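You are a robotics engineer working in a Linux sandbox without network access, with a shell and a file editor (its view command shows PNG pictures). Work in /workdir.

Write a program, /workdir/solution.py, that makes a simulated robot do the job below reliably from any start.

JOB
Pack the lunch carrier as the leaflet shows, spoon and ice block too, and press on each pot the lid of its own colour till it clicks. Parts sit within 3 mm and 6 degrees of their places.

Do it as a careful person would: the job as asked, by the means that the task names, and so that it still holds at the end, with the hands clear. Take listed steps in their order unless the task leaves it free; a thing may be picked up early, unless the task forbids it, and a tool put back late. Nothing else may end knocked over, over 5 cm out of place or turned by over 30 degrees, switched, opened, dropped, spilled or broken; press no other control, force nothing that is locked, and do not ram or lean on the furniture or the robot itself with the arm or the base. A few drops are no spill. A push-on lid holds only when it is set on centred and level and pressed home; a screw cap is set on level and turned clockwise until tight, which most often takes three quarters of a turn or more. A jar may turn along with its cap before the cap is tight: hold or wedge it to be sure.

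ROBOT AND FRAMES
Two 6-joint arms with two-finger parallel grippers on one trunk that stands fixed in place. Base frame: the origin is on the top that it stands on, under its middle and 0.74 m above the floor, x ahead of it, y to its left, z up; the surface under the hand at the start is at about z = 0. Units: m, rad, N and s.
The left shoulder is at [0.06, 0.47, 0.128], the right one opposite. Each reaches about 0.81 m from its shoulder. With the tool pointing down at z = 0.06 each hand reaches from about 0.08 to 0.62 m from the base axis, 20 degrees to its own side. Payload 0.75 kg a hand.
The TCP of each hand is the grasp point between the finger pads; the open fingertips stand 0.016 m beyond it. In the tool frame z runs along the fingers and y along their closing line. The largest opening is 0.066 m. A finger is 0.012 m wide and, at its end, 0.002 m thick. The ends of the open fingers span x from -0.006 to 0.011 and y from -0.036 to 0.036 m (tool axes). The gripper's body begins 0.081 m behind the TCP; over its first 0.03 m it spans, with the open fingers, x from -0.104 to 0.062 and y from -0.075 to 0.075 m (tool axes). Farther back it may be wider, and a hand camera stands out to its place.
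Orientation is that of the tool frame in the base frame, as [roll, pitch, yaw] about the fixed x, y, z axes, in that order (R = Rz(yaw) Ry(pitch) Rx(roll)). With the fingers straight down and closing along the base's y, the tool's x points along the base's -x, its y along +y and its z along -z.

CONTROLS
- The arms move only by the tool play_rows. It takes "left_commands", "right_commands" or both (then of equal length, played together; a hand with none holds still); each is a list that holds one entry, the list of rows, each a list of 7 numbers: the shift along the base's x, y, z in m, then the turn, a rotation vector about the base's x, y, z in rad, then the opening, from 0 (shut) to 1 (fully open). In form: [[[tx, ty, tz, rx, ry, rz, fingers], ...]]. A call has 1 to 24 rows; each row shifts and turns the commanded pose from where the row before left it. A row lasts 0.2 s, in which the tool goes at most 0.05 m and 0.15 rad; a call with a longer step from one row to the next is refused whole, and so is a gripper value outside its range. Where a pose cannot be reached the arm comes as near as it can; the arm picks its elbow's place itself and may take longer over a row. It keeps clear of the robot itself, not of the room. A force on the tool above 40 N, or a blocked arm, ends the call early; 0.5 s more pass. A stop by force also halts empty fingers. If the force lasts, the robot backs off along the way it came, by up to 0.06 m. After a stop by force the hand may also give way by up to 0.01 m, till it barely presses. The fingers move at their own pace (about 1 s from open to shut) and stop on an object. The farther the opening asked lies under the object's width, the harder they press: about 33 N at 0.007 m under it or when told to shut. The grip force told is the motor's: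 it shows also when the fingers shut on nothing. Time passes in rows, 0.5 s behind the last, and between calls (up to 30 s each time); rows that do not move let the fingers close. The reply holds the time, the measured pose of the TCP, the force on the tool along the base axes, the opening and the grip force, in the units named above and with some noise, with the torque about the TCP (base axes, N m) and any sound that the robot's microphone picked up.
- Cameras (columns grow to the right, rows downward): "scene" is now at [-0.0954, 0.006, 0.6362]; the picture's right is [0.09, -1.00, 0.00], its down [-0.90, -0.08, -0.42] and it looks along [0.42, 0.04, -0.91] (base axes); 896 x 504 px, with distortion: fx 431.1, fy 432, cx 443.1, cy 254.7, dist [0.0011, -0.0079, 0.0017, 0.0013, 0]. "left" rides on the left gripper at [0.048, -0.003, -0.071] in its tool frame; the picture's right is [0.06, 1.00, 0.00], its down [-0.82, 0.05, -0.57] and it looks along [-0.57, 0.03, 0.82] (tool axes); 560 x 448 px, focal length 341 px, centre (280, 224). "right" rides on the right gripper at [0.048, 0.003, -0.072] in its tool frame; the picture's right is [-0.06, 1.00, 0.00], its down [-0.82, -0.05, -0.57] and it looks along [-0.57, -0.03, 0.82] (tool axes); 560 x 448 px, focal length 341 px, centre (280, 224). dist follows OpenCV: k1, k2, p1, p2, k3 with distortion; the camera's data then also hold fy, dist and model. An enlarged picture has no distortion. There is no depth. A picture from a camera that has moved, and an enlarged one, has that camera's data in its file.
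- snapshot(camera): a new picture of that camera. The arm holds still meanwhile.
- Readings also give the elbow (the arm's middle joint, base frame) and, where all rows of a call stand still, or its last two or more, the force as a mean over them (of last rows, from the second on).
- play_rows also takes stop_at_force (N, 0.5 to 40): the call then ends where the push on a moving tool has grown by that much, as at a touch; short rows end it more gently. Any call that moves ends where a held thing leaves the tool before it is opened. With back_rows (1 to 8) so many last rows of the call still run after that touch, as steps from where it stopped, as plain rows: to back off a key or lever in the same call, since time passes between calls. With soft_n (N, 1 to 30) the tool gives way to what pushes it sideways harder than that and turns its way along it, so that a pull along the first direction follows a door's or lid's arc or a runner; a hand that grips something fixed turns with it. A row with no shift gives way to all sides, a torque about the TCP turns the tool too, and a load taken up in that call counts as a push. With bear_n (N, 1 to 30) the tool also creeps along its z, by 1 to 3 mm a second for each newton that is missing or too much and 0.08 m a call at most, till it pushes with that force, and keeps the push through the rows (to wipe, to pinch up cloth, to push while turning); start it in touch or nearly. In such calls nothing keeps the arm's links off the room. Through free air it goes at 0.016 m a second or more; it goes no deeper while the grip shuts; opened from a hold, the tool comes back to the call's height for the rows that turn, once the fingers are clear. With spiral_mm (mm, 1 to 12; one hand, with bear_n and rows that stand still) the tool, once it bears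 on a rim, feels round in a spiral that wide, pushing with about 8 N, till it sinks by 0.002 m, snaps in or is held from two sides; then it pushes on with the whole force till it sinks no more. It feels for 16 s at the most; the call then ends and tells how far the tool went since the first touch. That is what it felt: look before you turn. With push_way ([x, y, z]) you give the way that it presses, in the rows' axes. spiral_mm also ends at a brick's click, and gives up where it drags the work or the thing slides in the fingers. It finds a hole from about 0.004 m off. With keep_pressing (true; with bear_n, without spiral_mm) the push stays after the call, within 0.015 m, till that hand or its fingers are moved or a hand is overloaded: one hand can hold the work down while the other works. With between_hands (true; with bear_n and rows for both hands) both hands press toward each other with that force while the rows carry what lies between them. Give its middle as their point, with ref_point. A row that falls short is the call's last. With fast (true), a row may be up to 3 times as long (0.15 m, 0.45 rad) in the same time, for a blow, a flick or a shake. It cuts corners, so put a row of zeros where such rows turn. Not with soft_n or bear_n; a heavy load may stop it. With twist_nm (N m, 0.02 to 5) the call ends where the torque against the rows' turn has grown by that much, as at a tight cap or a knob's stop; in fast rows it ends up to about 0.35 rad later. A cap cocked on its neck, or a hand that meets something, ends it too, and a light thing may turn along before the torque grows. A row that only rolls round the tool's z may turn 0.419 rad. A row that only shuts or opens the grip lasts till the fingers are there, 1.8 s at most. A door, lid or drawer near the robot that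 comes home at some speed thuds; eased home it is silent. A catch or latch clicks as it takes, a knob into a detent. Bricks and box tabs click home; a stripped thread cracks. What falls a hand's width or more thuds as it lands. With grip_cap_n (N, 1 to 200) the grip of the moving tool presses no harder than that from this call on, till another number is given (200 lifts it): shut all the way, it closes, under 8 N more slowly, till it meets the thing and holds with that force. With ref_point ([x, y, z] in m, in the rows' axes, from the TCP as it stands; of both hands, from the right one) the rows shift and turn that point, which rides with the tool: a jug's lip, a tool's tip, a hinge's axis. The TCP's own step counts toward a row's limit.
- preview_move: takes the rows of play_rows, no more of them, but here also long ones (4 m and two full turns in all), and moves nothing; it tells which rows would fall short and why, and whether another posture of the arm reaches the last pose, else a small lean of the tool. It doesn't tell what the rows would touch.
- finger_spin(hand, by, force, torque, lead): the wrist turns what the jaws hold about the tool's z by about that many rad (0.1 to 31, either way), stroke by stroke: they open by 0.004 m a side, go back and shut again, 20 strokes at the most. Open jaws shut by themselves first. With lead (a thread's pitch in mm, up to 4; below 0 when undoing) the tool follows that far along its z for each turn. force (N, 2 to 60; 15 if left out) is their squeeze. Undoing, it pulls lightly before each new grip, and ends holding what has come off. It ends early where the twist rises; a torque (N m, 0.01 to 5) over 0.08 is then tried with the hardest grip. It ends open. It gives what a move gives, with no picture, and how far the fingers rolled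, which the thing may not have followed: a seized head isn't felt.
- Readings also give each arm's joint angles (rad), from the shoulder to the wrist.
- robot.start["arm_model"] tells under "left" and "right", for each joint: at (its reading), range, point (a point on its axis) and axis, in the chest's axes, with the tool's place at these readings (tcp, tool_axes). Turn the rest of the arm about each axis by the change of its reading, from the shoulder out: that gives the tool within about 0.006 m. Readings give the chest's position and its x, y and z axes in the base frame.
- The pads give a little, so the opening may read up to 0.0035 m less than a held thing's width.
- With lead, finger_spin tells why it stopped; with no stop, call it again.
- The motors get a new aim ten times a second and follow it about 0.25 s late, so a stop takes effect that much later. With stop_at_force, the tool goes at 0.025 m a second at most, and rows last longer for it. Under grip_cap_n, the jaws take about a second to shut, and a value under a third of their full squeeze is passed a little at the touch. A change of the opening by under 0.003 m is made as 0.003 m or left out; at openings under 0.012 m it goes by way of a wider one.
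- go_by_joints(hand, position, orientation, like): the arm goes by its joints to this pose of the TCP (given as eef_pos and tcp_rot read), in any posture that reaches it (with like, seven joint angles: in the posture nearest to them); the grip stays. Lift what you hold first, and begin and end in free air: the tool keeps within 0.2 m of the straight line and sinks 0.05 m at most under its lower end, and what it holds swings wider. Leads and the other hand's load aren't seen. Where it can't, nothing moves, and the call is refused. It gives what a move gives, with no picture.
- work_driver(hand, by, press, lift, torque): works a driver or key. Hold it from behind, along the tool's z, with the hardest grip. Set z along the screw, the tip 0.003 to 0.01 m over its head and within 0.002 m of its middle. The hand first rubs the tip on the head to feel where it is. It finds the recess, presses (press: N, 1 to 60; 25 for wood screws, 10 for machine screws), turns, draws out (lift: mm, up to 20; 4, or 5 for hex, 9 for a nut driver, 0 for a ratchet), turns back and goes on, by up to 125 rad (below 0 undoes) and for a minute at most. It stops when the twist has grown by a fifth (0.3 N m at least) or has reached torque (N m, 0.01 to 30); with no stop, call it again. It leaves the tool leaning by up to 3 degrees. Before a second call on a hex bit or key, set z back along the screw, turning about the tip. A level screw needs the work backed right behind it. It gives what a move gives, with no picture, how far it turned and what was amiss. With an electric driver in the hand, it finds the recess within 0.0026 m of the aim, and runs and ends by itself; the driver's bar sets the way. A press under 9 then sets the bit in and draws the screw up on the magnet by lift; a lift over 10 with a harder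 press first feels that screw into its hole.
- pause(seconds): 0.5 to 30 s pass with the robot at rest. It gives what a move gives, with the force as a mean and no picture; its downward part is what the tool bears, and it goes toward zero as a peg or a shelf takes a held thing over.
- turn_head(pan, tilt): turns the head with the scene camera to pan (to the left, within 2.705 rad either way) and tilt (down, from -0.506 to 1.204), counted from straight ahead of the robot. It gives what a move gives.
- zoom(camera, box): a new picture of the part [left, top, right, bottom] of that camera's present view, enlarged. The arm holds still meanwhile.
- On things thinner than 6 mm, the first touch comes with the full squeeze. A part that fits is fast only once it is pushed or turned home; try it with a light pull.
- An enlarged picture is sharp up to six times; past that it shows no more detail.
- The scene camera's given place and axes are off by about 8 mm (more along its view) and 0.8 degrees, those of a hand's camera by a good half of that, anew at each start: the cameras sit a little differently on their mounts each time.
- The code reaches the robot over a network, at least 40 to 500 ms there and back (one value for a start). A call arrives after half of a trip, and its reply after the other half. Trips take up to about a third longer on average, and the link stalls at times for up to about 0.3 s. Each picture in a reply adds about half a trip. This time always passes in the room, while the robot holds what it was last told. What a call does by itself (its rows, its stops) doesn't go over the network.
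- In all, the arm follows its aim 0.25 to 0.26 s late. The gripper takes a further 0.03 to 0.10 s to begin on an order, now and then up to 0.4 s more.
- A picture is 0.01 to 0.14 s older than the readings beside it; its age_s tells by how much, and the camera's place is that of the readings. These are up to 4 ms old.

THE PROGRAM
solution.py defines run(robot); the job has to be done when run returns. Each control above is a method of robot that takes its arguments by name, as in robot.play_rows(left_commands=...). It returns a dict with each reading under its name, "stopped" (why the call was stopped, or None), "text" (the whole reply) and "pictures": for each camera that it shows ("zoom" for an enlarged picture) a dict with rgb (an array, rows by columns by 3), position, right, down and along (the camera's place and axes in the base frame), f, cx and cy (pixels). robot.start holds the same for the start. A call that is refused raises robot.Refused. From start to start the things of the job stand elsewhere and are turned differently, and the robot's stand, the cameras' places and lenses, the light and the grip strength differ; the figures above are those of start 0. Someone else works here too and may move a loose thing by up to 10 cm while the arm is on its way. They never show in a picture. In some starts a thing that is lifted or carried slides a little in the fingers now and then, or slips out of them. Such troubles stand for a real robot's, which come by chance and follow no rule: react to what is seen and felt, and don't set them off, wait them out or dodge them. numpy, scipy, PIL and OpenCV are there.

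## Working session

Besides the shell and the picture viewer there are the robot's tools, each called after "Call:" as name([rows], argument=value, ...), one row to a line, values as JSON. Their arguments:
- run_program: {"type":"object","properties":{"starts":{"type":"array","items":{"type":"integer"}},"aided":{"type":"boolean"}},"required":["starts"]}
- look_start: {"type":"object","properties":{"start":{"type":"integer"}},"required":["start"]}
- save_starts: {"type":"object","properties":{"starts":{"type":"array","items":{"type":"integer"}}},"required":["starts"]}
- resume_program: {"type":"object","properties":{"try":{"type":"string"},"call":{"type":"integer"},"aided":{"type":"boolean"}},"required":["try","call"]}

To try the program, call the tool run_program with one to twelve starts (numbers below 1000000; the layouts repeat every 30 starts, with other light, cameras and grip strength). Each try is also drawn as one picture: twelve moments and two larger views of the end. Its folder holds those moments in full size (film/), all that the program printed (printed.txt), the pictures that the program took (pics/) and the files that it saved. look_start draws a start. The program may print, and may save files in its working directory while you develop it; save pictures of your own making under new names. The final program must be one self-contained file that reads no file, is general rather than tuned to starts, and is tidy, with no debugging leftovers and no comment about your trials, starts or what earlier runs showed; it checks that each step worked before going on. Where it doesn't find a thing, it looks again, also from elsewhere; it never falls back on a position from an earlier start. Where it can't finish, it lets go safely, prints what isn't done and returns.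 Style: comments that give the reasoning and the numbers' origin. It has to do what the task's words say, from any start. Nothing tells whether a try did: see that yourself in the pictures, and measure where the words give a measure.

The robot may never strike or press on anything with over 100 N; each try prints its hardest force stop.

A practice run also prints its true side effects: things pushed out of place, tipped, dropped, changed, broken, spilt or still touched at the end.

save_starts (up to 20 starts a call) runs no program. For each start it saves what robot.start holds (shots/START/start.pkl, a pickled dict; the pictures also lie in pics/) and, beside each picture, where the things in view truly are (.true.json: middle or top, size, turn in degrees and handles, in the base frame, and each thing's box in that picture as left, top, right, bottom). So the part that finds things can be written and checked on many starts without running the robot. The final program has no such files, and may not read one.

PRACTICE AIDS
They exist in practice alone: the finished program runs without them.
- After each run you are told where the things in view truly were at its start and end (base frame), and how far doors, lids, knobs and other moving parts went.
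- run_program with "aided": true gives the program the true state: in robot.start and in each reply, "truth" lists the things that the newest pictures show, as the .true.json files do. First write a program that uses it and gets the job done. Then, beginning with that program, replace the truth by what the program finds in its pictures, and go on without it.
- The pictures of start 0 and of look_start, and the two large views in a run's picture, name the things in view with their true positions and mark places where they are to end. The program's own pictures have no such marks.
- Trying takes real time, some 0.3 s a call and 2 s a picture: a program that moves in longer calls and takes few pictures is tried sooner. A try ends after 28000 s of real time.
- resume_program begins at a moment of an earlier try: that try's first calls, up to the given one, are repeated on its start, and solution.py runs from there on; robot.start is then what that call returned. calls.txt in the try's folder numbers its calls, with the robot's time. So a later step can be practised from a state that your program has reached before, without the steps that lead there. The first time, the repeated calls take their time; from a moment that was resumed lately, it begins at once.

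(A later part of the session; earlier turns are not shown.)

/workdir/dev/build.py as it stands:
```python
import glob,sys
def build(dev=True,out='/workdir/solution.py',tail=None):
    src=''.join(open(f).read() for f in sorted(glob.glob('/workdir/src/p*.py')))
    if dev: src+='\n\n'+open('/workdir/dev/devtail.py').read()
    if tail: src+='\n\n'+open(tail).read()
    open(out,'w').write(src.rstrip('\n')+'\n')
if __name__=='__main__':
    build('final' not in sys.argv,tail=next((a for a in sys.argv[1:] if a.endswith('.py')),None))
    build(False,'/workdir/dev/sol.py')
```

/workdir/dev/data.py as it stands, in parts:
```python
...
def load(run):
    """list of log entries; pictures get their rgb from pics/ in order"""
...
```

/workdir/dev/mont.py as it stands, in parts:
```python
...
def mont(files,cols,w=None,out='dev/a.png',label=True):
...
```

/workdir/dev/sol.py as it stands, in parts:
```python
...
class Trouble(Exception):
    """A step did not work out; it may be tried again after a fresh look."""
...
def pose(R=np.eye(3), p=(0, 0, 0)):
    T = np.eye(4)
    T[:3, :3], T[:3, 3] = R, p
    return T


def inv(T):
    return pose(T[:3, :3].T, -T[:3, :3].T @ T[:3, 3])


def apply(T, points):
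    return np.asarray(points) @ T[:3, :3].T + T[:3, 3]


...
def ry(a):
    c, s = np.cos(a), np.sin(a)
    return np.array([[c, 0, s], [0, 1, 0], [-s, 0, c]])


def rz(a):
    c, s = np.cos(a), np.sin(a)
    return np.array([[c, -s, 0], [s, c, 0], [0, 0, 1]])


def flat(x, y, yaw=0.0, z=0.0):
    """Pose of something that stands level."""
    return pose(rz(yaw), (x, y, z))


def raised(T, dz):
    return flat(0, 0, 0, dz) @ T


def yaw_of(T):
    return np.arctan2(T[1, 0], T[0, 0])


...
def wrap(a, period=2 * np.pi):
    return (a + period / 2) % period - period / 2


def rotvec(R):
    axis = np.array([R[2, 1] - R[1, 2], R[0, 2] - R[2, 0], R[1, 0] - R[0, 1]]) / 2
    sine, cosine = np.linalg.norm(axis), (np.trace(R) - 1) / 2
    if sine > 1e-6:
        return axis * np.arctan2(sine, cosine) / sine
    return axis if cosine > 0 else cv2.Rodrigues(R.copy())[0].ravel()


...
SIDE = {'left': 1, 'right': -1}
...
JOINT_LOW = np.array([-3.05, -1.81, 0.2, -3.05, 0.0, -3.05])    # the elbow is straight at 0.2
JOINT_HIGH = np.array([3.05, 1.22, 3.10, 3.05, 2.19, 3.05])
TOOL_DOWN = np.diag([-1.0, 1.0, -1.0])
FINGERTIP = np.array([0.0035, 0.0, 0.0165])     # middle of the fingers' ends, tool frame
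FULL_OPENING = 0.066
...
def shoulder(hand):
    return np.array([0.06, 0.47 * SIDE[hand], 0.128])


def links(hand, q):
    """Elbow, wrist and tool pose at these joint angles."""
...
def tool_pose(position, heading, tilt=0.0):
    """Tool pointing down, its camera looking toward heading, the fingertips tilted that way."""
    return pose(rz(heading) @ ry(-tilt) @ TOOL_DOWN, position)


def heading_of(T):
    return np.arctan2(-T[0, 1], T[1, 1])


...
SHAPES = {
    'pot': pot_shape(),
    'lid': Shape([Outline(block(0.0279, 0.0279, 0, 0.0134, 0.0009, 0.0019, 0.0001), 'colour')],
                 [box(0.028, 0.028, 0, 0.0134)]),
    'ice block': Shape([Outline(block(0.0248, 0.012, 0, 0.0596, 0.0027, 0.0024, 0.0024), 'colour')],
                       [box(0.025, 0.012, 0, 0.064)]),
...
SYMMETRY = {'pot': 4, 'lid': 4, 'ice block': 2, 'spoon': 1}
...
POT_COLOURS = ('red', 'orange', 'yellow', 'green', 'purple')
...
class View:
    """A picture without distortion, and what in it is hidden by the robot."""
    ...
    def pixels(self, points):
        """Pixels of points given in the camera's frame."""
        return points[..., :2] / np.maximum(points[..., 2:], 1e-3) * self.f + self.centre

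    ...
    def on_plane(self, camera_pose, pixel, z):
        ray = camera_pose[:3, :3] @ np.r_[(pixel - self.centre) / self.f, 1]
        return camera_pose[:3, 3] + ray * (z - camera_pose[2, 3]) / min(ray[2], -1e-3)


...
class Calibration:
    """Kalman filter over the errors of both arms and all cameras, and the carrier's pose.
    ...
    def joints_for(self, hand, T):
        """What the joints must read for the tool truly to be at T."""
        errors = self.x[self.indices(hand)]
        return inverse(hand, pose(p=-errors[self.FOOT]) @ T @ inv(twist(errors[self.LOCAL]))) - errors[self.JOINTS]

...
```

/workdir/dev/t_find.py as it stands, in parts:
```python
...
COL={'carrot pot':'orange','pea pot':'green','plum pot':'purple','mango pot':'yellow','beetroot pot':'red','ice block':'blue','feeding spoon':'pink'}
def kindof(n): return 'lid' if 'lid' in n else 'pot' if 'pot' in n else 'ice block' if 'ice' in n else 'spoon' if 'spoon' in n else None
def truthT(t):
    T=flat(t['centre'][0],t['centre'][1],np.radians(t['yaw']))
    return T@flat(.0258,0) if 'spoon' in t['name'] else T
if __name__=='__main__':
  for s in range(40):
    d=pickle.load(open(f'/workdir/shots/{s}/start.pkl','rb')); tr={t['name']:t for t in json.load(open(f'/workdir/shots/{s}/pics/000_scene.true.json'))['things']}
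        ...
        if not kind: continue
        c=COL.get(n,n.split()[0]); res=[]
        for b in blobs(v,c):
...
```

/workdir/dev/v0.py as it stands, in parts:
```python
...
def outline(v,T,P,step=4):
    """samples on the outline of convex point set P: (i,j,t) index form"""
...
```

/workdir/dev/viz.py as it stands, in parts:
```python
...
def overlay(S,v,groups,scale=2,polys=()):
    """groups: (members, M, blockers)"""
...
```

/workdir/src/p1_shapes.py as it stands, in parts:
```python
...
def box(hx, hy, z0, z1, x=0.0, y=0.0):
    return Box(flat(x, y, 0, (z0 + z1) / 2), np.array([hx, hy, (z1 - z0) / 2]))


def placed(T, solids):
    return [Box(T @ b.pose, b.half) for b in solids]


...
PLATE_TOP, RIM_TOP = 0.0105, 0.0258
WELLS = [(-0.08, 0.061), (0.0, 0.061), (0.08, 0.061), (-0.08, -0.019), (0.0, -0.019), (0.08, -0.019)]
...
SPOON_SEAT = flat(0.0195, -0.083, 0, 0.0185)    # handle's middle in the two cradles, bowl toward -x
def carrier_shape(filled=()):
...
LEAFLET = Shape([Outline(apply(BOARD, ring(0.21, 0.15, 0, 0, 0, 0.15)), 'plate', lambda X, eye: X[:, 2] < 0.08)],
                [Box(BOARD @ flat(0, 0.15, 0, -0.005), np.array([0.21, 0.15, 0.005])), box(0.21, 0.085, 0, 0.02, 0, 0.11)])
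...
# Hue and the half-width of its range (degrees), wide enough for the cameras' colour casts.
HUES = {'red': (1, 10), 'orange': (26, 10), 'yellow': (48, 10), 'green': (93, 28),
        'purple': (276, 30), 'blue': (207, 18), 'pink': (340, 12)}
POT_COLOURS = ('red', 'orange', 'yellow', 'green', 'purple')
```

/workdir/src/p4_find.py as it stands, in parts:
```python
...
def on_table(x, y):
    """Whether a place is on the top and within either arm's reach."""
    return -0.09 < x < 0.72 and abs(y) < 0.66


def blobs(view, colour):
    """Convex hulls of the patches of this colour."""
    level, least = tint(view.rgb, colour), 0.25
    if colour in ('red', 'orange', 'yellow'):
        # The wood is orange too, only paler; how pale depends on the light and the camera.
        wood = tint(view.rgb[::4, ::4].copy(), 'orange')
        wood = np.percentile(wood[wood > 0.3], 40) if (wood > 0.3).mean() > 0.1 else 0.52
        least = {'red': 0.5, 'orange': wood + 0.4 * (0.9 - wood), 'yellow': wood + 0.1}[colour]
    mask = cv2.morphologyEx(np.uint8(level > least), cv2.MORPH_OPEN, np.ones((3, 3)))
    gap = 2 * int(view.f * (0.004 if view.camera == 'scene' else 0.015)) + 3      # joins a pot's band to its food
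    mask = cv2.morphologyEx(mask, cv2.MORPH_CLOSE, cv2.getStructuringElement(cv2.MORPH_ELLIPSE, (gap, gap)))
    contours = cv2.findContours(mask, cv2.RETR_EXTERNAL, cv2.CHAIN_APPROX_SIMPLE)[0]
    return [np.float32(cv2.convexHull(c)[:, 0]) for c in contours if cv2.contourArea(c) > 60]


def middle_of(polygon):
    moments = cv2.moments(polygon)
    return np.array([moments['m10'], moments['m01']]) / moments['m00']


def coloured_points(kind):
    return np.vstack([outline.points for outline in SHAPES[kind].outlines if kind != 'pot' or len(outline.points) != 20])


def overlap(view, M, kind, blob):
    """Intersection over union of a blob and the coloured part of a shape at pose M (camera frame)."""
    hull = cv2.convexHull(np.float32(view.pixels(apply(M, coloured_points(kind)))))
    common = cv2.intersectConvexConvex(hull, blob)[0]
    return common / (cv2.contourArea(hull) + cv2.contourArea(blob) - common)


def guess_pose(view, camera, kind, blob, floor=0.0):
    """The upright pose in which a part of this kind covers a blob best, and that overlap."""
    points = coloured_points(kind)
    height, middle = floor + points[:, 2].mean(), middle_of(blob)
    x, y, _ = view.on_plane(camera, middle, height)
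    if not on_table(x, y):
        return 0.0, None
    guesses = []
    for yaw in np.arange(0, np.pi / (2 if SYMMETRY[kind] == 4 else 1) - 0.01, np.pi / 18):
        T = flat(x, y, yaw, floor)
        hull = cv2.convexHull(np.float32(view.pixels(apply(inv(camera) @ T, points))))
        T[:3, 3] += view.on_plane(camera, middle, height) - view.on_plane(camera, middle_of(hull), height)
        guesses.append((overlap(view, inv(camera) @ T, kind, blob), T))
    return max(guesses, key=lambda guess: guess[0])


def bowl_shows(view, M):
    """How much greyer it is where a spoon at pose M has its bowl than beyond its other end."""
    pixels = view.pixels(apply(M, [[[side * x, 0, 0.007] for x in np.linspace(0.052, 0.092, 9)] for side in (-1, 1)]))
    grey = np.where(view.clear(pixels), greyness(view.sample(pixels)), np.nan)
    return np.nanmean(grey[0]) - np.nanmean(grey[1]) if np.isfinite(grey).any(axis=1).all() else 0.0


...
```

View /workdir/dev/a.png

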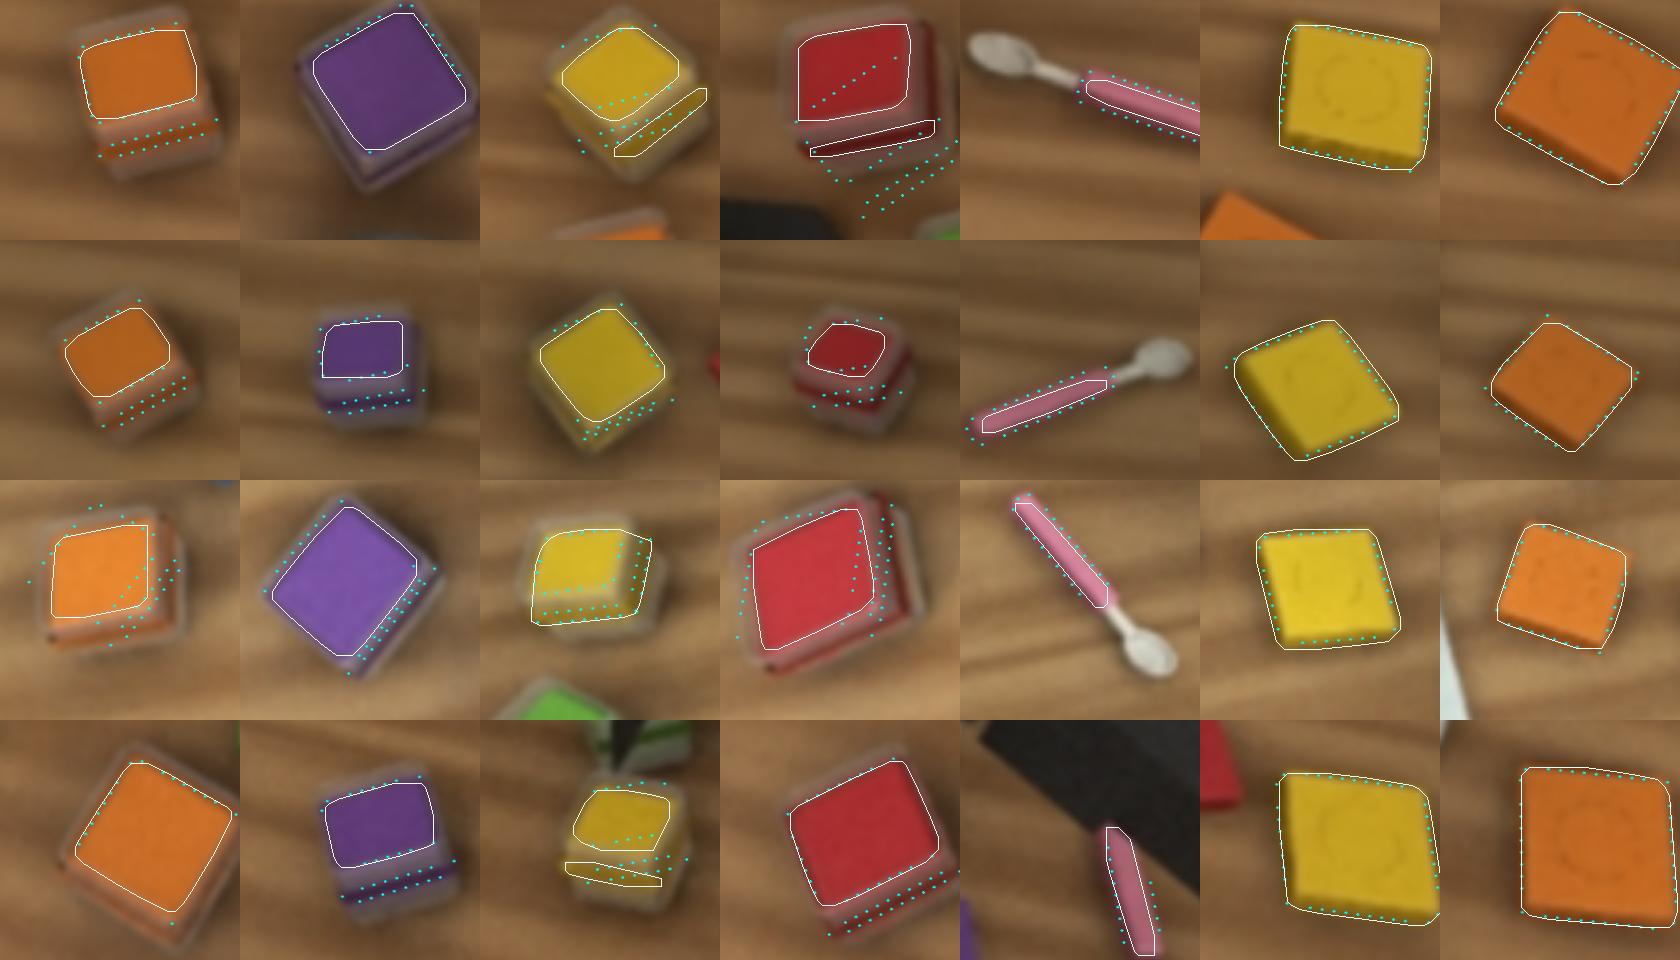

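```bash
cd /workdir; python - <<'E'
s=open('src/p4_find.py').read()
a=s.index("    mask = cv2.morphologyEx(np.uint8(level > least)"); b=s.index("def bowl_shows")
s=s[:a]+'''    mask = cv2.morphologyEx(np.uint8(level > least), cv2.MORPH_OPEN, np.ones((3, 3)))
    # Contours run through the pixels' middles; growing the mask by one pixel gives the rest back.
    contours = cv2.findContours(cv2.dilate(mask, np.ones((2, 2))), cv2.RETR_EXTERNAL, cv2.CHAIN_APPROX_SIMPLE)[0]
    return [np.float32(cv2.convexHull(c)[:, 0]) - 0.5 for c in contours if cv2.contourArea(c) > 60]


def middle_of(polygon):
    moments = cv2.moments(polygon)
    return np.array([moments['m10'], moments['m01']]) / max(moments['m00'], 1e-9)


def patches(view, M, kind):
    """The coloured patch of a part at pose M (camera frame). A pot's is the food seen through its
    mouth, which may or may not run together with the band."""
    outlines = [np.float32(view.pixels(apply(M, outline.points))) for outline in SHAPES[kind].outlines]
    whole = cv2.convexHull(np.vstack(outlines))
    if kind != 'pot':
        return [whole]
    area, food = cv2.intersectConvexConvex(cv2.convexHull(outlines[0]), cv2.convexHull(outlines[1]))
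    return [whole, food] if area > 10 else [whole]


def overlap(a, b):
    """Intersection over union of two convex polygons."""
    common = cv2.intersectConvexConvex(a, b)[0]
    return common / (cv2.contourArea(a) + cv2.contourArea(b) - common)


def guess_pose(view, camera, kind, blob, floor=0.0):
    """How well, at best, an upright part of this kind covers a blob, and its pose then."""
    height, middle = floor + 1.5 * SHAPES[kind].solids[0].half[2], middle_of(blob)
    spot = view.on_plane(camera, middle, height)
    best = 0.0, None
    if not on_table(*spot[:2]):
        return best
    for yaw in np.radians(np.arange(0, 90 if SYMMETRY[kind] == 4 else 180, 5)):
        T = flat(spot[0], spot[1], yaw, floor)
        for k, patch in enumerate(patches(view, inv(camera) @ T, kind)):
            centred = pose(p=spot - view.on_plane(camera, middle_of(patch), height)) @ T
            score = overlap(patches(view, inv(camera) @ centred, kind)[-k], blob)
            if score > best[0]:
                best = score, centred
    return best


'''+s[b:]
open('src/p4_find.py','w').write(s)
s=open('dev/t_find.py').read()
a=s.index("        c=COL.get(n"); 
s=s[:a]+'''        c=COL.get(n,n.split()[0]); res=sorted([guess_pose(v,cam,kind,b) for b in blobs(v,c)],key=lambda r:-r[0]); res=[r for r in res if r[0]>0]
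        good=[r for r in res if np.linalg.norm(r[1][:2,3]-truthT(t)[:2,3])<.04]; bad=[r for r in res if not any(r is g for g in good)]
        G=good[0][0] if good else 0; B=bad[0][0] if bad else 0
        ey=np.degrees(wrap(yaw_of(good[0][1])-np.radians(t['yaw']),np.pi/(2 if SYMMETRY[kind]==4 else 1))) if good else 0
        ST.setdefault(kind,[]).append((G,B,abs(ey)))
        if G<.7 or B>G-.1 or abs(ey)>8: out+=f' [{n[:9]} {G:.2f}/{B:.2f} y{ey:.0f}]'
    if '[' in out: print(s,out.split('|')[1])
  for k,a in ST.items(): print(k,np.percentile(a,[10,50,90],axis=0).T.round(2).tolist())
'''
s=s.replace("if __name__","ST={}\nif __name__")
open('dev/t_find.py','w').write(s)
E
python dev/t_find.py
```

```text
0  [carrot po 0.96/0.89 y-2] [pea pot 0.87/0.93 y7] [plum pot 0.96/0.90 y-2] [mango pot 0.87/0.93 y-7] [beetroot  0.93/0.95 y-3] [green pot 0.94/0.87 y-3]
1  [carrot po 0.92/0.92 y3] [pea pot 0.94/0.87 y2] [plum pot 0.91/0.88 y2] [mango pot 0.80/0.87 y-3] [beetroot  0.93/0.89 y2] [green pot 0.89/0.91 y-4]
2  [carrot po 0.94/0.90 y1] [pea pot 0.94/0.89 y1] [plum pot 0.95/0.88 y-3] [mango pot 0.82/0.89 y3] [beetroot  0.93/0.92 y-3] [green pot 0.92/0.90 y2]
3  [carrot po 0.93/0.94 y3] [pea pot 0.92/0.95 y-4] [plum pot 0.96/0.89 y1] [mango pot 0.87/0.90 y0] [beetroot  0.91/0.91 y2] [feeding s 0.00/0.00 y0] [green pot 0.95/0.90 y-3]
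4  [carrot po 0.93/0.89 y-3] [pea pot 0.94/0.92 y0] [plum pot 0.95/0.88 y3] [mango pot 0.84/0.81 y-4] [beetroot  0.93/0.91 y-2] [green pot 0.91/0.89 y-4]
5  [carrot po 0.95/0.92 y1] [pea pot 0.89/0.91 y5] [mango pot 0.85/0.86 y-4] [beetroot  0.90/0.89 y2] [feeding s 0.60/0.00 y6] [green pot 0.93/0.86 y3]
6  [carrot po 0.94/0.90 y1] [pea pot 0.94/0.92 y-1] [plum pot 0.94/0.84 y-4] [mango pot 0.92/0.87 y0] [beetroot  0.90/0.91 y5] [green pot 0.93/0.92 y0]
7  [carrot po 0.94/0.88 y2] [pea pot 0.94/0.86 y3] [plum pot 0.88/0.90 y4] [mango pot 0.87/0.90 y2] [beetroot  0.93/0.86 y-1] [green pot 0.90/0.92 y3]
8  [carrot po 0.94/0.92 y-1] [pea pot 0.93/0.94 y-3] [plum pot 0.96/0.87 y-1] [mango pot 0.86/0.85 y-6] [beetroot  0.94/0.94 y2] [ice block 0.43/0.25 y-16] [feeding s 0.68/0.00 y4] [green pot 0.93/0.92 y1]
9  [carrot po 0.92/0.88 y-2] [plum pot 0.95/0.91 y0] [mango pot 0.85/0.86 y4] [beetroot  0.96/0.90 y0] [green pot 0.89/0.89 y3]
10  [carrot po 0.96/0.92 y-0] [pea pot 0.67/0.92 y13] [mango pot 0.82/0.93 y-2] [beetroot  0.89/0.86 y-6]
11  [carrot po 0.90/0.94 y1] [pea pot 0.90/0.90 y5] [mango pot 0.82/0.90 y-0] [beetroot  0.91/0.93 y8] [feeding s 0.60/0.00 y2] [green pot 0.92/0.88 y2]
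12  [carrot po 0.95/0.93 y1] [pea pot 0.91/0.95 y2] [mango pot 0.92/0.82 y3] [beetroot  0.88/0.91 y-4] [feeding s 0.65/0.00 y-3] [green pot 0.96/0.87 y1] [purple po 0.71/0.54 y-12]
13  [carrot po 0.95/0.86 y0] [pea pot 0.85/0.90 y-10] [plum pot 0.95/0.95 y0] [mango pot 0.90/0.90 y-5] [beetroot  0.84/0.94 y4] [feeding s 0.00/0.00 y0] [green pot 0.92/0.90 y1]
14  [pea pot 0.95/0.93 y0] [plum pot 0.91/0.87 y2] [mango pot 0.92/0.89 y-1] [green pot 0.92/0.90 y-2] [red pot l 0.23/0.53 y20]
15  [carrot po 0.93/0.92 y0] [pea pot 0.90/0.92 y4] [plum pot 0.94/0.87 y1] [mango pot 0.88/0.91 y-1] [beetroot  0.90/0.92 y-4] [green pot 0.93/0.87 y5]
16  [carrot po 0.94/0.92 y1] [pea pot 0.91/0.96 y-9] [plum pot 0.96/0.86 y-2] [mango pot 0.88/0.86 y4] [beetroot  0.89/0.91 y-3] [feeding s 0.70/0.00 y1] [green pot 0.96/0.87 y-1]
17  [carrot po 0.93/0.92 y3] [pea pot 0.91/0.96 y-1] [plum pot 0.92/0.84 y4] [mango pot 0.81/0.90 y20] [beetroot  0.95/0.87 y3] [green pot 0.94/0.89 y2] [yellow po 0.86/0.85 y-3]
18  [carrot po 0.89/0.95 y1] [pea pot 0.93/0.95 y2] [mango pot 0.85/0.85 y-5] [beetroot  0.84/0.91 y10] [feeding s 0.65/0.00 y6] [green pot 0.92/0.89 y1]
19  [carrot po 0.92/0.89 y0] [pea pot 0.92/0.92 y-3] [plum pot 0.91/0.91 y1] [mango pot 0.79/0.90 y12] [beetroot  0.93/0.92 y-3] [green pot 0.95/0.89 y0]
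20  [carrot po 0.93/0.93 y0] [pea pot 0.94/0.91 y-2] [plum pot 0.95/0.89 y-2] [mango pot 0.87/0.86 y-9] [beetroot  0.91/0.91 y-3] [ice block 0.67/0.00 y-19] [feeding s 0.70/0.00 y1] [green pot 0.91/0.89 y2]
21  [carrot po 0.89/0.93 y0] [pea pot 0.94/0.85 y4] [plum pot 0.94/0.85 y1] [mango pot 0.88/0.83 y4] [beetroot  0.88/0.93 y1] [green pot 0.90/0.92 y2]
22  [carrot po 0.93/0.84 y2] [pea pot 0.88/0.91 y3] [plum pot 0.90/0.91 y-3] [mango pot 0.91/0.91 y-1] [beetroot  0.90/0.94 y-2] [feeding s 0.56/0.00 y3] [green pot 0.94/0.88 y3]
23  [carrot po 0.94/0.95 y1] [pea pot 0.95/0.87 y3] [plum pot 0.97/0.94 y3] [mango pot 0.90/0.88 y2] [beetroot  0.85/0.90 y-3] [green pot 0.90/0.90 y3]
24  [carrot po 0.93/0.92 y4] [pea pot 0.94/0.86 y2] [plum pot 0.91/0.90 y-3] [mango pot 0.85/0.86 y7] [beetroot  0.91/0.93 y-3] [feeding s 0.67/0.00 y6] [green pot 0.92/0.87 y5]
25  [carrot po 0.92/0.95 y-2] [pea pot 0.94/0.89 y2] [plum pot 0.94/0.94 y-3] [mango pot 0.88/0.92 y-3] [beetroot  0.95/0.90 y1] [green pot 0.92/0.89 y1]
26  [carrot po 0.92/0.90 y-1] [pea pot 0.95/0.90 y1] [plum pot 0.93/0.91 y-2] [mango pot 0.89/0.84 y4] [beetroot  0.95/0.88 y0] [green pot 0.91/0.91 y2]
27  [carrot po 0.94/0.92 y1] [pea pot 0.48/0.86 y36] [plum pot 0.94/0.86 y-4] [mango pot 0.88/0.94 y6] [beetroot  0.95/0.95 y-3] [feeding s 0.70/0.00 y-5]
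28  [carrot po 0.89/0.91 y5] [pea pot 0.93/0.88 y0] [plum pot 0.93/0.96 y-2] [mango pot 0.86/0.84 y-1] [beetroot  0.93/0.93 y4] [green pot 0.90/0.91 y-5]
29  [carrot po 0.92/0.92 y-1] [plum pot 0.93/0.96 y3] [mango pot 0.88/0.82 y-1] [beetroot  0.93/0.95 y4] [feeding s 0.00/0.00 y0] [green pot 0.89/0.89 y2]
30  [carrot po 0.95/0.89 y-2] [pea pot 0.93/0.94 y2] [plum pot 0.95/0.90 y-2] [mango pot 0.86/0.91 y-7] [beetroot  0.95/0.94 y-3] [green pot 0.93/0.92 y-3]
31  [carrot po 0.94/0.88 y-2] [pea pot 0.93/0.92 y-3] [mango pot 0.93/0.92 y-3] [beetroot  0.90/0.86 y2] [feeding s 0.00/0.00 y0] [green pot 0.92/0.88 y-4]
32  [carrot po 0.94/0.89 y1] [pea pot 0.96/0.89 y1] [plum pot 0.95/0.86 y-3] [mango pot 0.83/0.88 y8] [beetroot  0.91/0.91 y-3] [feeding s 0.68/0.00 y-1] [green pot 0.92/0.92 y2]
33  [carrot po 0.90/0.92 y3] [pea pot 0.94/0.92 y1] [plum pot 0.94/0.93 y1] [mango pot 0.85/0.89 y0] [beetroot  0.94/0.89 y2] [feeding s 0.62/0.00 y-2] [green pot 0.93/0.88 y2]
34  [carrot po 0.91/0.89 y-3] [pea pot 0.93/0.92 y0] [plum pot 0.95/0.87 y3] [mango pot 0.92/0.82 y-4] [beetroot  0.92/0.91 y-2] [feeding s 0.40/0.00 y-10] [green pot 0.90/0.88 y-4]
35  [carrot po 0.96/0.95 y1] [pea pot 0.90/0.91 y5] [plum pot 0.94/0.86 y-1] [mango pot 0.89/0.86 y-4] [beetroot  0.93/0.89 y2] [green pot 0.92/0.85 y-2]
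36  [carrot po 0.94/0.90 y1] [pea pot 0.93/0.94 y-1] [mango pot 0.92/0.90 y0] [beetroot  0.84/0.92 y5] [feeding s 0.49/0.00 y7] [green pot 0.95/0.88 y0]
37  [carrot po 0.93/0.89 y2] [pea pot 0.91/0.87 y3] [plum pot 0.93/0.90 y4] [mango pot 0.86/0.89 y2] [beetroot  0.91/0.86 y-1] [green pot 0.91/0.89 y2]
38  [carrot po 0.91/0.92 y-1] [pea pot 0.92/0.92 y2] [plum pot 0.96/0.87 y-1] [mango pot 0.84/0.85 y-6] [beetroot  0.93/0.93 y7] [ice block 0.00/0.00 y0] [green pot 0.91/0.91 y1]
39  [carrot po 0.94/0.88 y3] [plum pot 0.95/0.90 y0] [mango pot 0.87/0.86 y-1] [beetroot  0.96/0.89 y0] [green pot 0.90/0.89 y3]
pot [[0.85, 0.93, 0.95], [0.84, 0.9, 0.94], [0.0, 2.0, 5.0]]
ice block [[0.91, 0.95, 0.97], [0.0, 0.13, 0.24], [0.0, 1.0, 4.0]]
spoon [[0.36, 0.72, 0.85], [0.0, 0.0, 0.0], [0.0, 1.0, 6.0]]
lid [[0.86, 0.92, 0.95], [0.49, 0.59, 0.89], [0.0, 2.0, 5.0]]
```

```bash
cd /workdir; python - <<'E'
s=open('src/p4_find.py').read()
a=s.index("    mask = cv2.morphologyEx(np.uint8(level > least)"); b=s.index("def bowl_shows")
s=s[:a]+'''    count, labels, stats, _ = cv2.connectedComponentsWithStats(cv2.morphologyEx(np.uint8(level > least), cv2.MORPH_OPEN, np.ones((3, 3))))
    hulls = []
    for label in np.flatnonzero(stats[:, cv2.CC_STAT_AREA] > 50)[1:]:
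        mask = labels == label
        if colour in POT_COLOURS:
            # A pot's clear wall is tinted too. Only what is about as strong as the core is kept.
            mask &= level > np.percentile(level[mask], 75) - 0.08
        mask = cv2.morphologyEx(np.uint8(mask), cv2.MORPH_OPEN, np.ones((3, 3)))
        # These thresholds lie about a pixel inside the blurred edge.
        contours = cv2.findContours(cv2.dilate(mask, np.ones((3, 3))), cv2.RETR_EXTERNAL, cv2.CHAIN_APPROX_SIMPLE)[0]
        hulls += [np.float32(cv2.convexHull(c)[:, 0]) for c in contours if cv2.contourArea(c) > 60]
    return hulls


def middle_of(polygon):
    moments = cv2.moments(polygon)
    return np.array([moments['m10'], moments['m01']]) / max(moments['m00'], 1e-9)


def patch(view, M, kind):
    """The coloured patch of a part at pose M (camera frame); a pot's is the food seen through its mouth."""
    hulls = [cv2.convexHull(np.float32(view.pixels(apply(M, outline.points)))) for outline in SHAPES[kind].outlines[:2]]
    area, common = cv2.intersectConvexConvex(hulls[0], hulls[-1]) if kind == 'pot' else (0, None)
    return common if area > 10 else hulls[0]


def overlap(a, b):
    """Intersection over union of two convex polygons."""
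    common = cv2.intersectConvexConvex(a, b)[0]
    return common / (cv2.contourArea(a) + cv2.contourArea(b) - common)


def guess_pose(view, camera, kind, blob, floor=0.0):
    """How well, at best, an upright part of this kind covers a blob, and its pose then."""
    height = floor + 1.5 * SHAPES[kind].solids[0].half[2]
    spot = view.on_plane(camera, middle_of(blob), height)
    best = 0.0, None
    if not on_table(*spot[:2]):
        return best
    for yaw in np.radians(np.arange(0, 90 if SYMMETRY[kind] == 4 else 180, 5)):
        T = flat(spot[0], spot[1], yaw, floor)
        T = pose(p=spot - view.on_plane(camera, middle_of(patch(view, inv(camera) @ T, kind)), height)) @ T
        score = overlap(patch(view, inv(camera) @ T, kind), blob)
        if score > best[0]:
            best = score, T
    return best


'''+s[b:]
s=s.replace("count, labels, stats","_, labels, stats")
open('src/p4_find.py','w').write(s)
s=open('dev/t_find.py').read()
s=s.replace("if G<.7 or B>G-.1 or abs(ey)>8","if G<.65 or B>G-.1 or abs(ey)>10").replace("n[:9]","n[:6]+kind[0]")
open('dev/t_find.py','w').write(s)
E
python dev/t_find.py | tail -40 | cut -c1-200
```

```text
3  [feedins 0.00/0.00 y0]
8  [ice bli 0.48/0.30 y-11]
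10  [pea pop 0.56/0.52 y-37]
12  [purplel 0.72/0.48 y-12]
13  [feedins 0.00/0.00 y0]
14  [red pol 0.23/0.48 y20]
20  [ice bli 0.70/0.00 y-34]
21  [beetrop 0.33/0.49 y-34]
23  [yellowl 0.24/0.55 y-16]
27  [pea pop 0.35/0.65 y36]
29  [ice bli 0.92/0.00 y13] [feedins 0.00/0.00 y0]
31  [feedins 0.00/0.00 y0]
34  [feedins 0.47/0.00 y-5]
36  [feedins 0.63/0.00 y2]
38  [ice bli 0.00/0.28 y0]
pot [[0.87, 0.92, 0.95], [0.48, 0.56, 0.64], [0.0, 2.0, 5.0]]
ice block [[0.9, 0.92, 0.94], [0.0, 0.23, 0.3], [0.0, 3.5, 8.0]]
spoon [[0.42, 0.84, 0.89], [0.0, 0.0, 0.0], [0.0, 1.0, 3.0]]
lid [[0.9, 0.93, 0.95], [0.44, 0.52, 0.63], [0.0, 2.0, 4.0]]
```

```bash
cd /workdir; cat > dev/t1.py <<'E'
from t_find import *; import sol as S; from viz import *
ims=[]
for s,n in ((3,'feeding spoon'),(8,'ice block'),(10,'pea pot'),(12,'purple pot lid'),(13,'feeding spoon'),(20,'ice block'),(21,'beetroot pot'),(23,'yellow pot lid'),(27,'pea pot'),(29,'feeding spoon'),(31,'feeding spoon'),(34,'feeding spoon'),(36,'feeding spoon'),(14,'red pot lid')):
    d=pickle.load(open(f'/workdir/shots/{s}/start.pkl','rb')); tr={t['name']:t for t in json.load(open(f'/workdir/shots/{s}/pics/000_scene.true.json'))['things']}
    v=View('scene',d['pictures']['scene']); cam=v.read_pose
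    t=tr[n]; kind=kindof(n); c=COL.get(n,n.split()[0])
    bs=blobs(v,c); p=v.pixels(apply(inv(cam),t['centre']))
    im=cv2.copyMakeBorder(overlay(S,v,[],3,bs),200,200,200,200,0); x,y=(p*3+200).astype(int); ims.append(im[y-100:y+100,x-100:x+100])
    if kind=='spoon':
        p=v.pixels(apply(inv(cam)@truthT(t),[0,0,.01])).astype(int); w=v.rgb[p[1]-12:p[1]+12,p[0]-12:p[0]+12].copy(); h=cv2.cvtColor(w,cv2.COLOR_RGB2HSV).reshape(-1,3); print(s,h[np.argmax(wrap(-h[:,0],360))])
mont(ims,7)
E
python dev/t1.py
```

```text
3 [350.74515      0.45221522 123.67507   ]
13 [351.19287      0.45151085 170.35101   ]
29 [3.2441150e+02 9.5049515e-03 3.6785027e+01]
31 [353.1656     0.423591 193.678   ]
34 [1.8853668e+02 1.8542586e-02 4.1504456e+01]
36 [351.64886      0.43080148 170.64699   ]
```

View /workdir/dev/a.png

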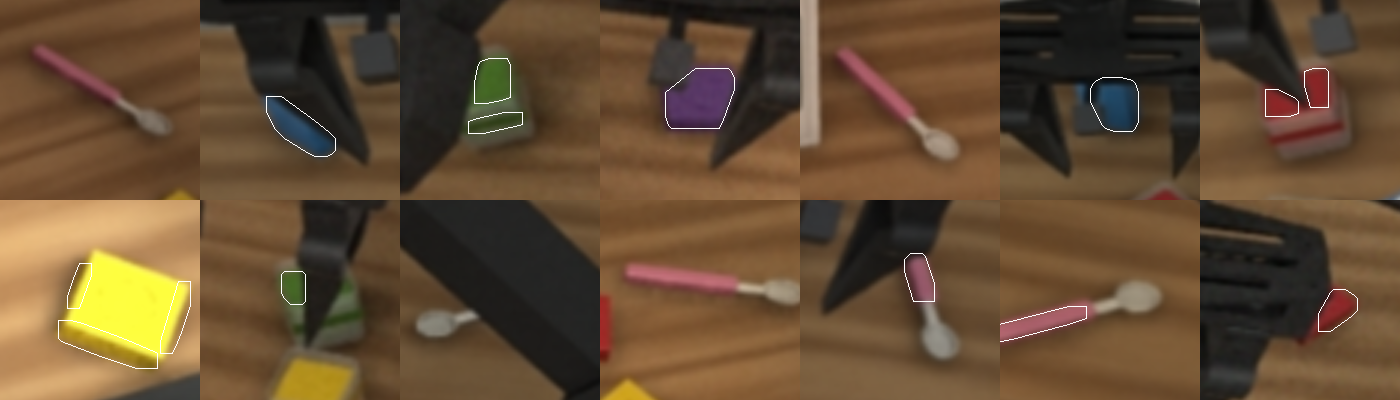

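```bash
cd /workdir; python - <<'E'
s=open('src/p1_shapes.py').read()
s=s.replace("'yellow': (48, 10), 'green': (93, 28)","'yellow': (51, 11), 'green': (98, 24)").replace("'pink': (340, 12)","'pink': (343, 13)")
open('src/p1_shapes.py','w').write(s)
s=open('src/p4_find.py').read()
s=s.replace("""            # A pot's clear wall is tinted too. Only what is about as strong as the core is kept.
            mask &= level > np.percentile(level[mask], 75) - 0.08
""","""            # A pot's clear wall is tinted too: keep what is about as strong as the core, or overexposed.
            mask &= (level > np.percentile(level[mask], 75) - 0.08) | (view.rgb[..., 0] > 248)
""")
open('src/p4_find.py','w').write(s)
E
cat > src/p5_plan.py <<'E'
# ---------------------------------------------------------------- choosing grasps and ways

CARRY_HEIGHT = 0.082    # underside of what is carried: over the ice block, the tallest loose thing
RELEASE_GAP = 0.018     # how much wider than a part the fingers open
# Per kind: how high the fingertips take it (clear of the top and of a well's rim) and, for each
# quarter turn of the tool, its width between the fingers.
GRIP_HEIGHT = {'pot': 0.022, 'lid': 0.004, 'ice block': 0.038, 'spoon': 0.003}
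GRIP_WIDTHS = {'pot': (0.05,) * 4, 'lid': (0.056,) * 4, 'ice block': (0.024, 0.05) * 2, 'spoon': (0.014, None) * 2}
# Tilting the tool about its closing line keeps the part level and gains up to 0.1 m of reach.
TILTS = np.radians([0, 8, -8, 15, -15, 22, -22, 29])

Grasp = namedtuple('Grasp', 'hand tool width')      # tool: the tool's pose in the part's frame
Move = namedtuple('Move', 'cost grasp target')      # target: where the part is to go


def opening_for(width):
    return min(FULL_OPENING, max(width + RELEASE_GAP, 0.04))


def height_of(kind):
    return 2 * SHAPES[kind].solids[0].half[2]


def grasp_pose(kind, quarter, tilt):
    return tool_pose((0, 0, GRIP_HEIGHT[kind] + 0.004 * abs(tilt)), quarter * np.pi / 2, tilt) @ pose(p=-FINGERTIP)


def backed_off(tool, kind, gap, aside=0.0):
    """From a grasp, back along the fingers till their tips are `gap` over the part's top."""
    back = (height_of(kind) - GRIP_HEIGHT[kind] + gap) / -tool[2, 2]
    return tool @ pose(p=(aside, 0, -back))


def look_pose(tool, kind):
    """Where the camera has a part in the middle of its free view, and some of its surroundings."""
    return backed_off(tool, kind, 0.045, 0.015)


def finger_points(opening):
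    """Corners of the fingers' cross-sections (z, x from, x to, thickness), tool frame."""
    sections = ((0.0165, -0.003, 0.009, 0.002), (0.006, -0.006, 0.011, 0.006), (-0.004, -0.01, 0.013, 0.011),
                (-0.014, -0.013, 0.015, 0.016), (-0.026, -0.018, 0.017, 0.021), (-0.04, -0.023, 0.02, 0.028),
                (-0.06, -0.026, 0.026, 0.038))
    return np.array([[x, side * (opening / 2 + y), z] for z, x0, x1, thick in sections
                     for x in (x0, x1) for y in (0, thick) for side in (-1, 1)])


# The gripper's body as the task gives it, and the camera that stands out from it.
BODY_POINTS = np.array([[x, y, z] for x in np.linspace(-0.104, 0.064, 7) for y in np.linspace(-0.078, 0.078, 7)
                        for z in (-0.081, -0.13)] + list(product((0.038, 0.066), (-0.022, 0, 0.022), (-0.063,))))
# The robot's own feet and the mast of its head, which leans back. Round things: x, y, radius, top.
ROBOT_ROUND = [(0, 0, 0.055, 0.05)] + [(0.06, y, r, z) for y in (-0.47, 0.47) for r, z in ((0.1, 0.02), (0.06, 0.17))]
ROBOT_SOLIDS = placed(pose(ry(-0.3)), [box(0.033, 0.033, 0, 0.6)]) + [box(0.08, 0.05, 0, 0.08, -0.06, y) for y in (-0.47, 0.47)]


class Obstacles:
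    """The robot's own parts and some boxes, for asking how far points are from them."""

    def __init__(self, solids):
        solids = ROBOT_SOLIDS + solids
        self.R = np.array([b.pose[:3, :3] for b in solids])
        self.middles, self.halves = np.array([b.pose[:3, 3] for b in solids]), np.array([b.half for b in solids])
        self.round = np.array(ROBOT_ROUND)

    def distance(self, points):
        beyond = np.abs((points - self.middles[:, None]) @ self.R) - self.halves[:, None]
        boxes = np.linalg.norm(np.maximum(beyond, 0), axis=2) + np.minimum(beyond.max(axis=2), 0)
        radial = np.linalg.norm(points[:, :2] - self.round[:, None, :2], axis=2) - self.round[:, 2:3]
        return min(boxes.min(), np.maximum(radial, points[:, 2] - self.round[:, 3:]).min())


def shortfall(value, fine, least):
    """A cost: 0 down to a fine value, 1 at the least that will do, and steep from there on."""
    x = max(0.0, (fine - value) / (fine - least))
    return x * x + 20 * max(0.0, x - 1)


def strain(q):
    """Cost of a posture. Near full stretch the arm does not settle; near a straight wrist the
    forearm would have to whirl."""
    margins = np.minimum(q - JOINT_LOW, JOINT_HIGH - q)
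    if margins.min() < 0.04 or margins[2] < 0.15 or abs(q[3]) > 1.4:
        return np.inf
    return (shortfall(margins[2], 0.65, 0.25) + shortfall(q[4], 0.6, 0.3) +
            shortfall(margins[[1, 4, 5]].min(), 0.25, 0.08))


def crowding(hand, q, tool, opening, obstacles):
    """Cost of the room that is left round the fingers, the gripper's body and the forearm."""
    elbow, wrist, _ = links(hand, q)
    body = apply(tool, BODY_POINTS)
    arm = np.linspace(wrist, elbow, 6)[:-1]
    return (shortfall(obstacles.distance(apply(tool, finger_points(opening))), 0.012, 0.002) +
            shortfall(min(obstacles.distance(body), body[:, 2].min()), 0.025, 0.008) +
            shortfall(obstacles.distance(arm), 0.07, 0.045))


def grasp_options(calibration, kind, T, obstacles):
    """The cheapest way to have a part at pose T between the fingers, for each hand, tilt and class
    of grasps. Grasps of one class differ only by the part's symmetry. Values: cost, quarter."""
    options = {}
    for hand, quarter, tilt in product(SIDE, range(4), TILTS):
        width = GRIP_WIDTHS[kind][quarter]
        if width is None or np.linalg.norm(T[:3, 3] - shoulder(hand)) > 0.75:
            continue
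        tool = T @ grasp_pose(kind, quarter, tilt)
        poses = [tool, look_pose(tool, kind), raised(tool, max(0.02, CARRY_HEIGHT - T[2, 3]))]
        joints = [calibration.joints_for(hand, p) for p in poses]
        cost = max(strain(q) for q in joints)
        if np.isfinite(cost):
            cost += max(crowding(hand, q, p, opening_for(width), obstacles) for q, p in zip(joints, poses))
            cost += (tilt / 0.5) ** 2 + 0.04 * abs(joints[0][5])
            key = hand, tilt, quarter % (4 // SYMMETRY[kind])
            options[key] = min(options.get(key, (np.inf, 0)), (cost, quarter))
    return options


def best_move(kind, at_source, at_target, target):
    """The cheapest grasp that serves at both ends."""
    best = Move(np.inf, None, None)
    for key in at_source.keys() & at_target.keys():
        (cost_a, quarter_a), (cost_b, quarter_b) = at_source[key], at_target[key]
        if cost_a + cost_b < best.cost:
            grasp = Grasp(key[0], grasp_pose(kind, quarter_a, key[1]), GRIP_WIDTHS[kind][quarter_a])
            best = Move(cost_a + cost_b, grasp, target @ flat(0, 0, (quarter_b - quarter_a) * np.pi / 2))
    return best


def footprint(kind, T):
    return np.vstack([apply(T @ b.pose, [[x * b.half[0], y * b.half[1], 0] for x in (-1, -0.5, 0, 0.5, 1) for y in (-1, 0, 1)])
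                      for b in SHAPES[kind].solids])


def free_spots(kind, obstacles, rank, most):
    """Poses on the bare top with 25 mm of room round the part, the lowest in rank(x, y) first."""
    spots = []
    for x, y in sorted(product(np.arange(0.0, 0.52, 0.03), np.arange(-0.39, 0.4, 0.03)), key=lambda p: rank(*p)):
        for yaw in np.arange(0, 2 * np.pi / SYMMETRY[kind] - 0.01, np.pi / 6):
            if obstacles.distance(footprint(kind, flat(x, y, yaw))) > 0.025:
                spots.append(flat(x, y, yaw))
        if len(spots) >= most:
            break
    return spots


def plan_move(calibration, kind, source, target, obstacles):
    """The next move for a part: to its target, or, if no one grasp serves well at both ends, to a
    spot on the top where it can be taken anew, mostly by the other hand."""
    at_source, at_target = (grasp_options(calibration, kind, T, obstacles) for T in (source, target))
    best = best_move(kind, at_source, at_target, target)
    total, detour = best.cost, 2.0      # what a second pick and place is worth in cost
    if total > detour and at_source and at_target:
        hands = [min(options, key=options.get)[0] for options in (at_source, at_target)]

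        def stretch(x, y):
            return max(abs(np.hypot(*(shoulder(hand)[:2] - (x, y))) - 0.4) for hand in hands)
        for spot in free_spots(kind, obstacles, stretch, 90):
            at_spot = grasp_options(calibration, kind, spot, obstacles)
            first, second = best_move(kind, at_source, at_spot, spot), best_move(kind, at_spot, at_target, target)
            if first.cost + second.cost + detour < total:
                total, best = first.cost + second.cost + detour, first
    if total > 12:
        raise Trouble('no arm has room to take it there')
    return best


def straight(a, b, step=0.03):
    """Poses on the straight way from a to b, without a."""
    turn = rotvec(b[:3, :3] @ a[:3, :3].T)
    count = 1 + int(max(np.linalg.norm(b[:3, 3] - a[:3, 3]) / step, np.linalg.norm(turn) / 0.12))
    return [pose(cv2.Rodrigues(turn * t)[0] @ a[:3, :3], a[:3, 3] + (b[:3, 3] - a[:3, 3]) * t)
            for t in np.linspace(0, 1, count + 1)[1:]]


def sweep(calibration, hand, a, b, obstacles, opening, load=None):
    """Poses on a way from a to b that swings round the shoulder and turns the tool the way its spin
    joint allows. If need be the way bulges inward or upward. load: points of what is held, tool frame."""
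    ends = []
    for T in (a, b):
        x, y, z = T[:3, 3] - shoulder(hand)
        bearing, heading = np.arctan2(y, x), heading_of(T)
        spin = calibration.joints_for(hand, T)[5]
        rest = rotvec(rz(-heading) @ T[:3, :3] @ TOOL_DOWN)
        ends.append(np.r_[bearing, np.hypot(x, y), z, wrap(heading - bearing + spin) - spin, rest])
    change = ends[1] - ends[0]
    count = 2 + int(max(np.linalg.norm([change[0] * 0.55, change[1], change[2]]) / 0.035, abs(change[0] + change[3]) / 0.13))
    best = np.inf, None
    for inward, upward in product((0, 0.04, 0.1, 0.18), (0, 0.06)):
        way, cost = [], inward + 3 * upward
        for t in np.linspace(0, 1, count + 1)[1:]:
            bearing, radius, z, heading, *rest = ends[0] + change * t
            bulge = min(1.0, 1.5 * np.sin(np.pi * t))
            radius, z = radius - min(inward * bulge, max(0, radius - 0.25)), z + upward * bulge
            way.append(pose(rz(bearing + heading) @ cv2.Rodrigues(np.array(rest))[0] @ TOOL_DOWN,
                            shoulder(hand) + (radius * np.cos(bearing), radius * np.sin(bearing), z)))
        for T in way[:-1]:
            q = calibration.joints_for(hand, T)
            cost += (0.3 * min(strain(q), 300) + crowding(hand, q, T, opening, obstacles)) / 3
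            if load is not None:
                cost += shortfall(obstacles.distance(apply(T, load)), 0.017, 0.008) / 3
        if cost < best[0]:
            best = cost, way
        if best[0] < 0.05 + inward:
            break
    return best[1]


E
cat > dev/t_plan.py <<'E'
from t_find import *
import collections
PL={'orange':0,'green':1,'purple':2,'yellow':3,'red':4}
nrel=0; tilts=collections.Counter()
for s in range(30):
    tr={t['name']:t for t in json.load(open(f'/workdir/shots/{s}/pics/000_scene.true.json'))['things']}
    cal=Calibration(); C=truthT(tr['lunch carrier']); L=truthT(tr['leaflet'])@flat(0,-.09)
    parts=[]
    for n,t in tr.items():
        k=kindof(n)
        if not k: continue
        c=COL.get(n,n.split()[0]); w=PL.get(c,5)
        seat=SPOON_SEAT if k=='spoon' else flat(*WELLS[w],0,PLATE_TOP+(0.035 if k=='lid' else 0))
        parts.append([{'pot':0,'lid':1,'spoon':2,'ice block':3}[k],w,k,c,truthT(t),C@seat])
    parts.sort(key=lambda p:p[:2]); out=''; t0=time.time()
    for p in parts:
        ob=Obstacles(placed(C,carrier_shape().solids)+placed(L,LEAFLET.solids)+[b for o in parts if o is not p and not (p[2]=='lid' and o[2]=='pot' and o[3]==p[3]) for b in placed(o[4],SHAPES[o[2]].solids)])
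        for k in range(3):
            try: m=plan_move(cal,p[2],p[4],p[5],ob)
            except Trouble as e: out+=f' {p[3]}{p[2][0]}:FAIL'; break
            p[4]=m.target; done=np.linalg.norm(m.target[:3,3]-p[5][:3,3])<1e-6
            tl=round(np.degrees(np.arccos(-m.grasp.tool[2,2]))); tilts[tl]+=1
            if not done: nrel+=1
            if not done or m.cost>1.5: out+=f" {p[3][:3]}{p[2][0]}:{m.grasp.hand[0]}{tl}{'' if done else 'R'}={m.cost:.1f}"
            if done: break
        p[4]=p[5]
    print(s,f'{time.time()-t0:.0f}s',out)
print(nrel,tilts)
E
python dev/t_find.py | tail -8 | cut -c1-200; python dev/t_plan.py
```

```text
27  [pea pop 0.32/0.66 y36]
29  [ice bli 0.92/0.00 y13] [feedins 0.00/0.36 y0]
34  [feedins 0.47/0.36 y-5]
38  [ice bli 0.00/0.28 y0]
pot [[0.87, 0.92, 0.95], [0.49, 0.56, 0.64], [0.0, 2.0, 4.1]]
ice block [[0.9, 0.92, 0.94], [0.0, 0.23, 0.3], [0.0, 3.5, 8.0]]
spoon [[0.77, 0.84, 0.9], [0.0, 0.36, 0.39], [0.0, 1.0, 3.0]]
lid [[0.9, 0.93, 0.95], [0.44, 0.52, 0.63], [0.0, 2.0, 4.0]]
0 4s  oral:r22=1.7 pins:r0=5.5
1 25s  grep:l0R=0.0 purp:l0R=0.0 redp:l0R=0.1 pins:r0=5.5
2 9s  oral:r0R=0.0 yell:r22=1.7 pins:r15=7.0
3 19s  grep:l0R=0.0 pins:r0=5.6 blui:l0R=0.0
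4 4s  pins:r8=6.7
5 5s  purp:l22=1.7 pins:r0=5.5
6 6s  pins:r15=7.1
7 9s  yelp:l22=1.6 pins:r0R=0.0 pins:l8=5.6
8 13s  oral:r0R=0.0 pins:r0=5.5
9 4s  pins:r8=6.2
10 25s  grep:l0R=0.0 purp:l0R=0.0 redp:l22=1.5 pins:r0=5.5 blui:l0R=0.0
11 19s  purp:l0R=0.0 oral:r0R=0.0 pins:r0=5.5
12 10s  pins:r0R=0.1 pins:l0=5.5
13 7s  pins:r29R=3.6 pins:r0=5.5 blui:r15=1.6
14 5s  purp:l22=1.7 pins:r0=5.5
15 4s  oral:r22=1.7 pins:r8=6.2
16 11s  purp:l15=1.5 oral:r0R=0.0 pins:r0=5.5
17 4s  pins:r0=5.5
18 10s  oral:r0R=0.0 pins:r0=5.5
19 6s  pins:r0=5.5
20 14s  pins:r0=5.6 blui:l15R=0.8
21 21s  purp:l0R=0.0 pins:r8=5.7 blui:l0R=0.0
22 5s  pins:r0=5.5
23 21s  grep:l0R=0.0 redp:l22=1.6 pins:r0=5.5 blui:l0R=0.0
24 19s  purp:l0R=0.0 oral:r0R=0.0 pins:r0=5.6
25 10s  purl:r22=1.7 pins:r0R=0.0 pins:l0=5.5
26 9s  pins:r0R=0.1 pins:l0=5.7
27 13s  yell:r0R=0.0 pins:r8=6.0
28 4s  pins:r0=5.5
29 19s  oral:r0R=0.0 yell:r0R=0.0 pins:r22=6.7
29 Counter({0: 237, 8: 86, 15: 43, 22: 22, 29: 1})
```

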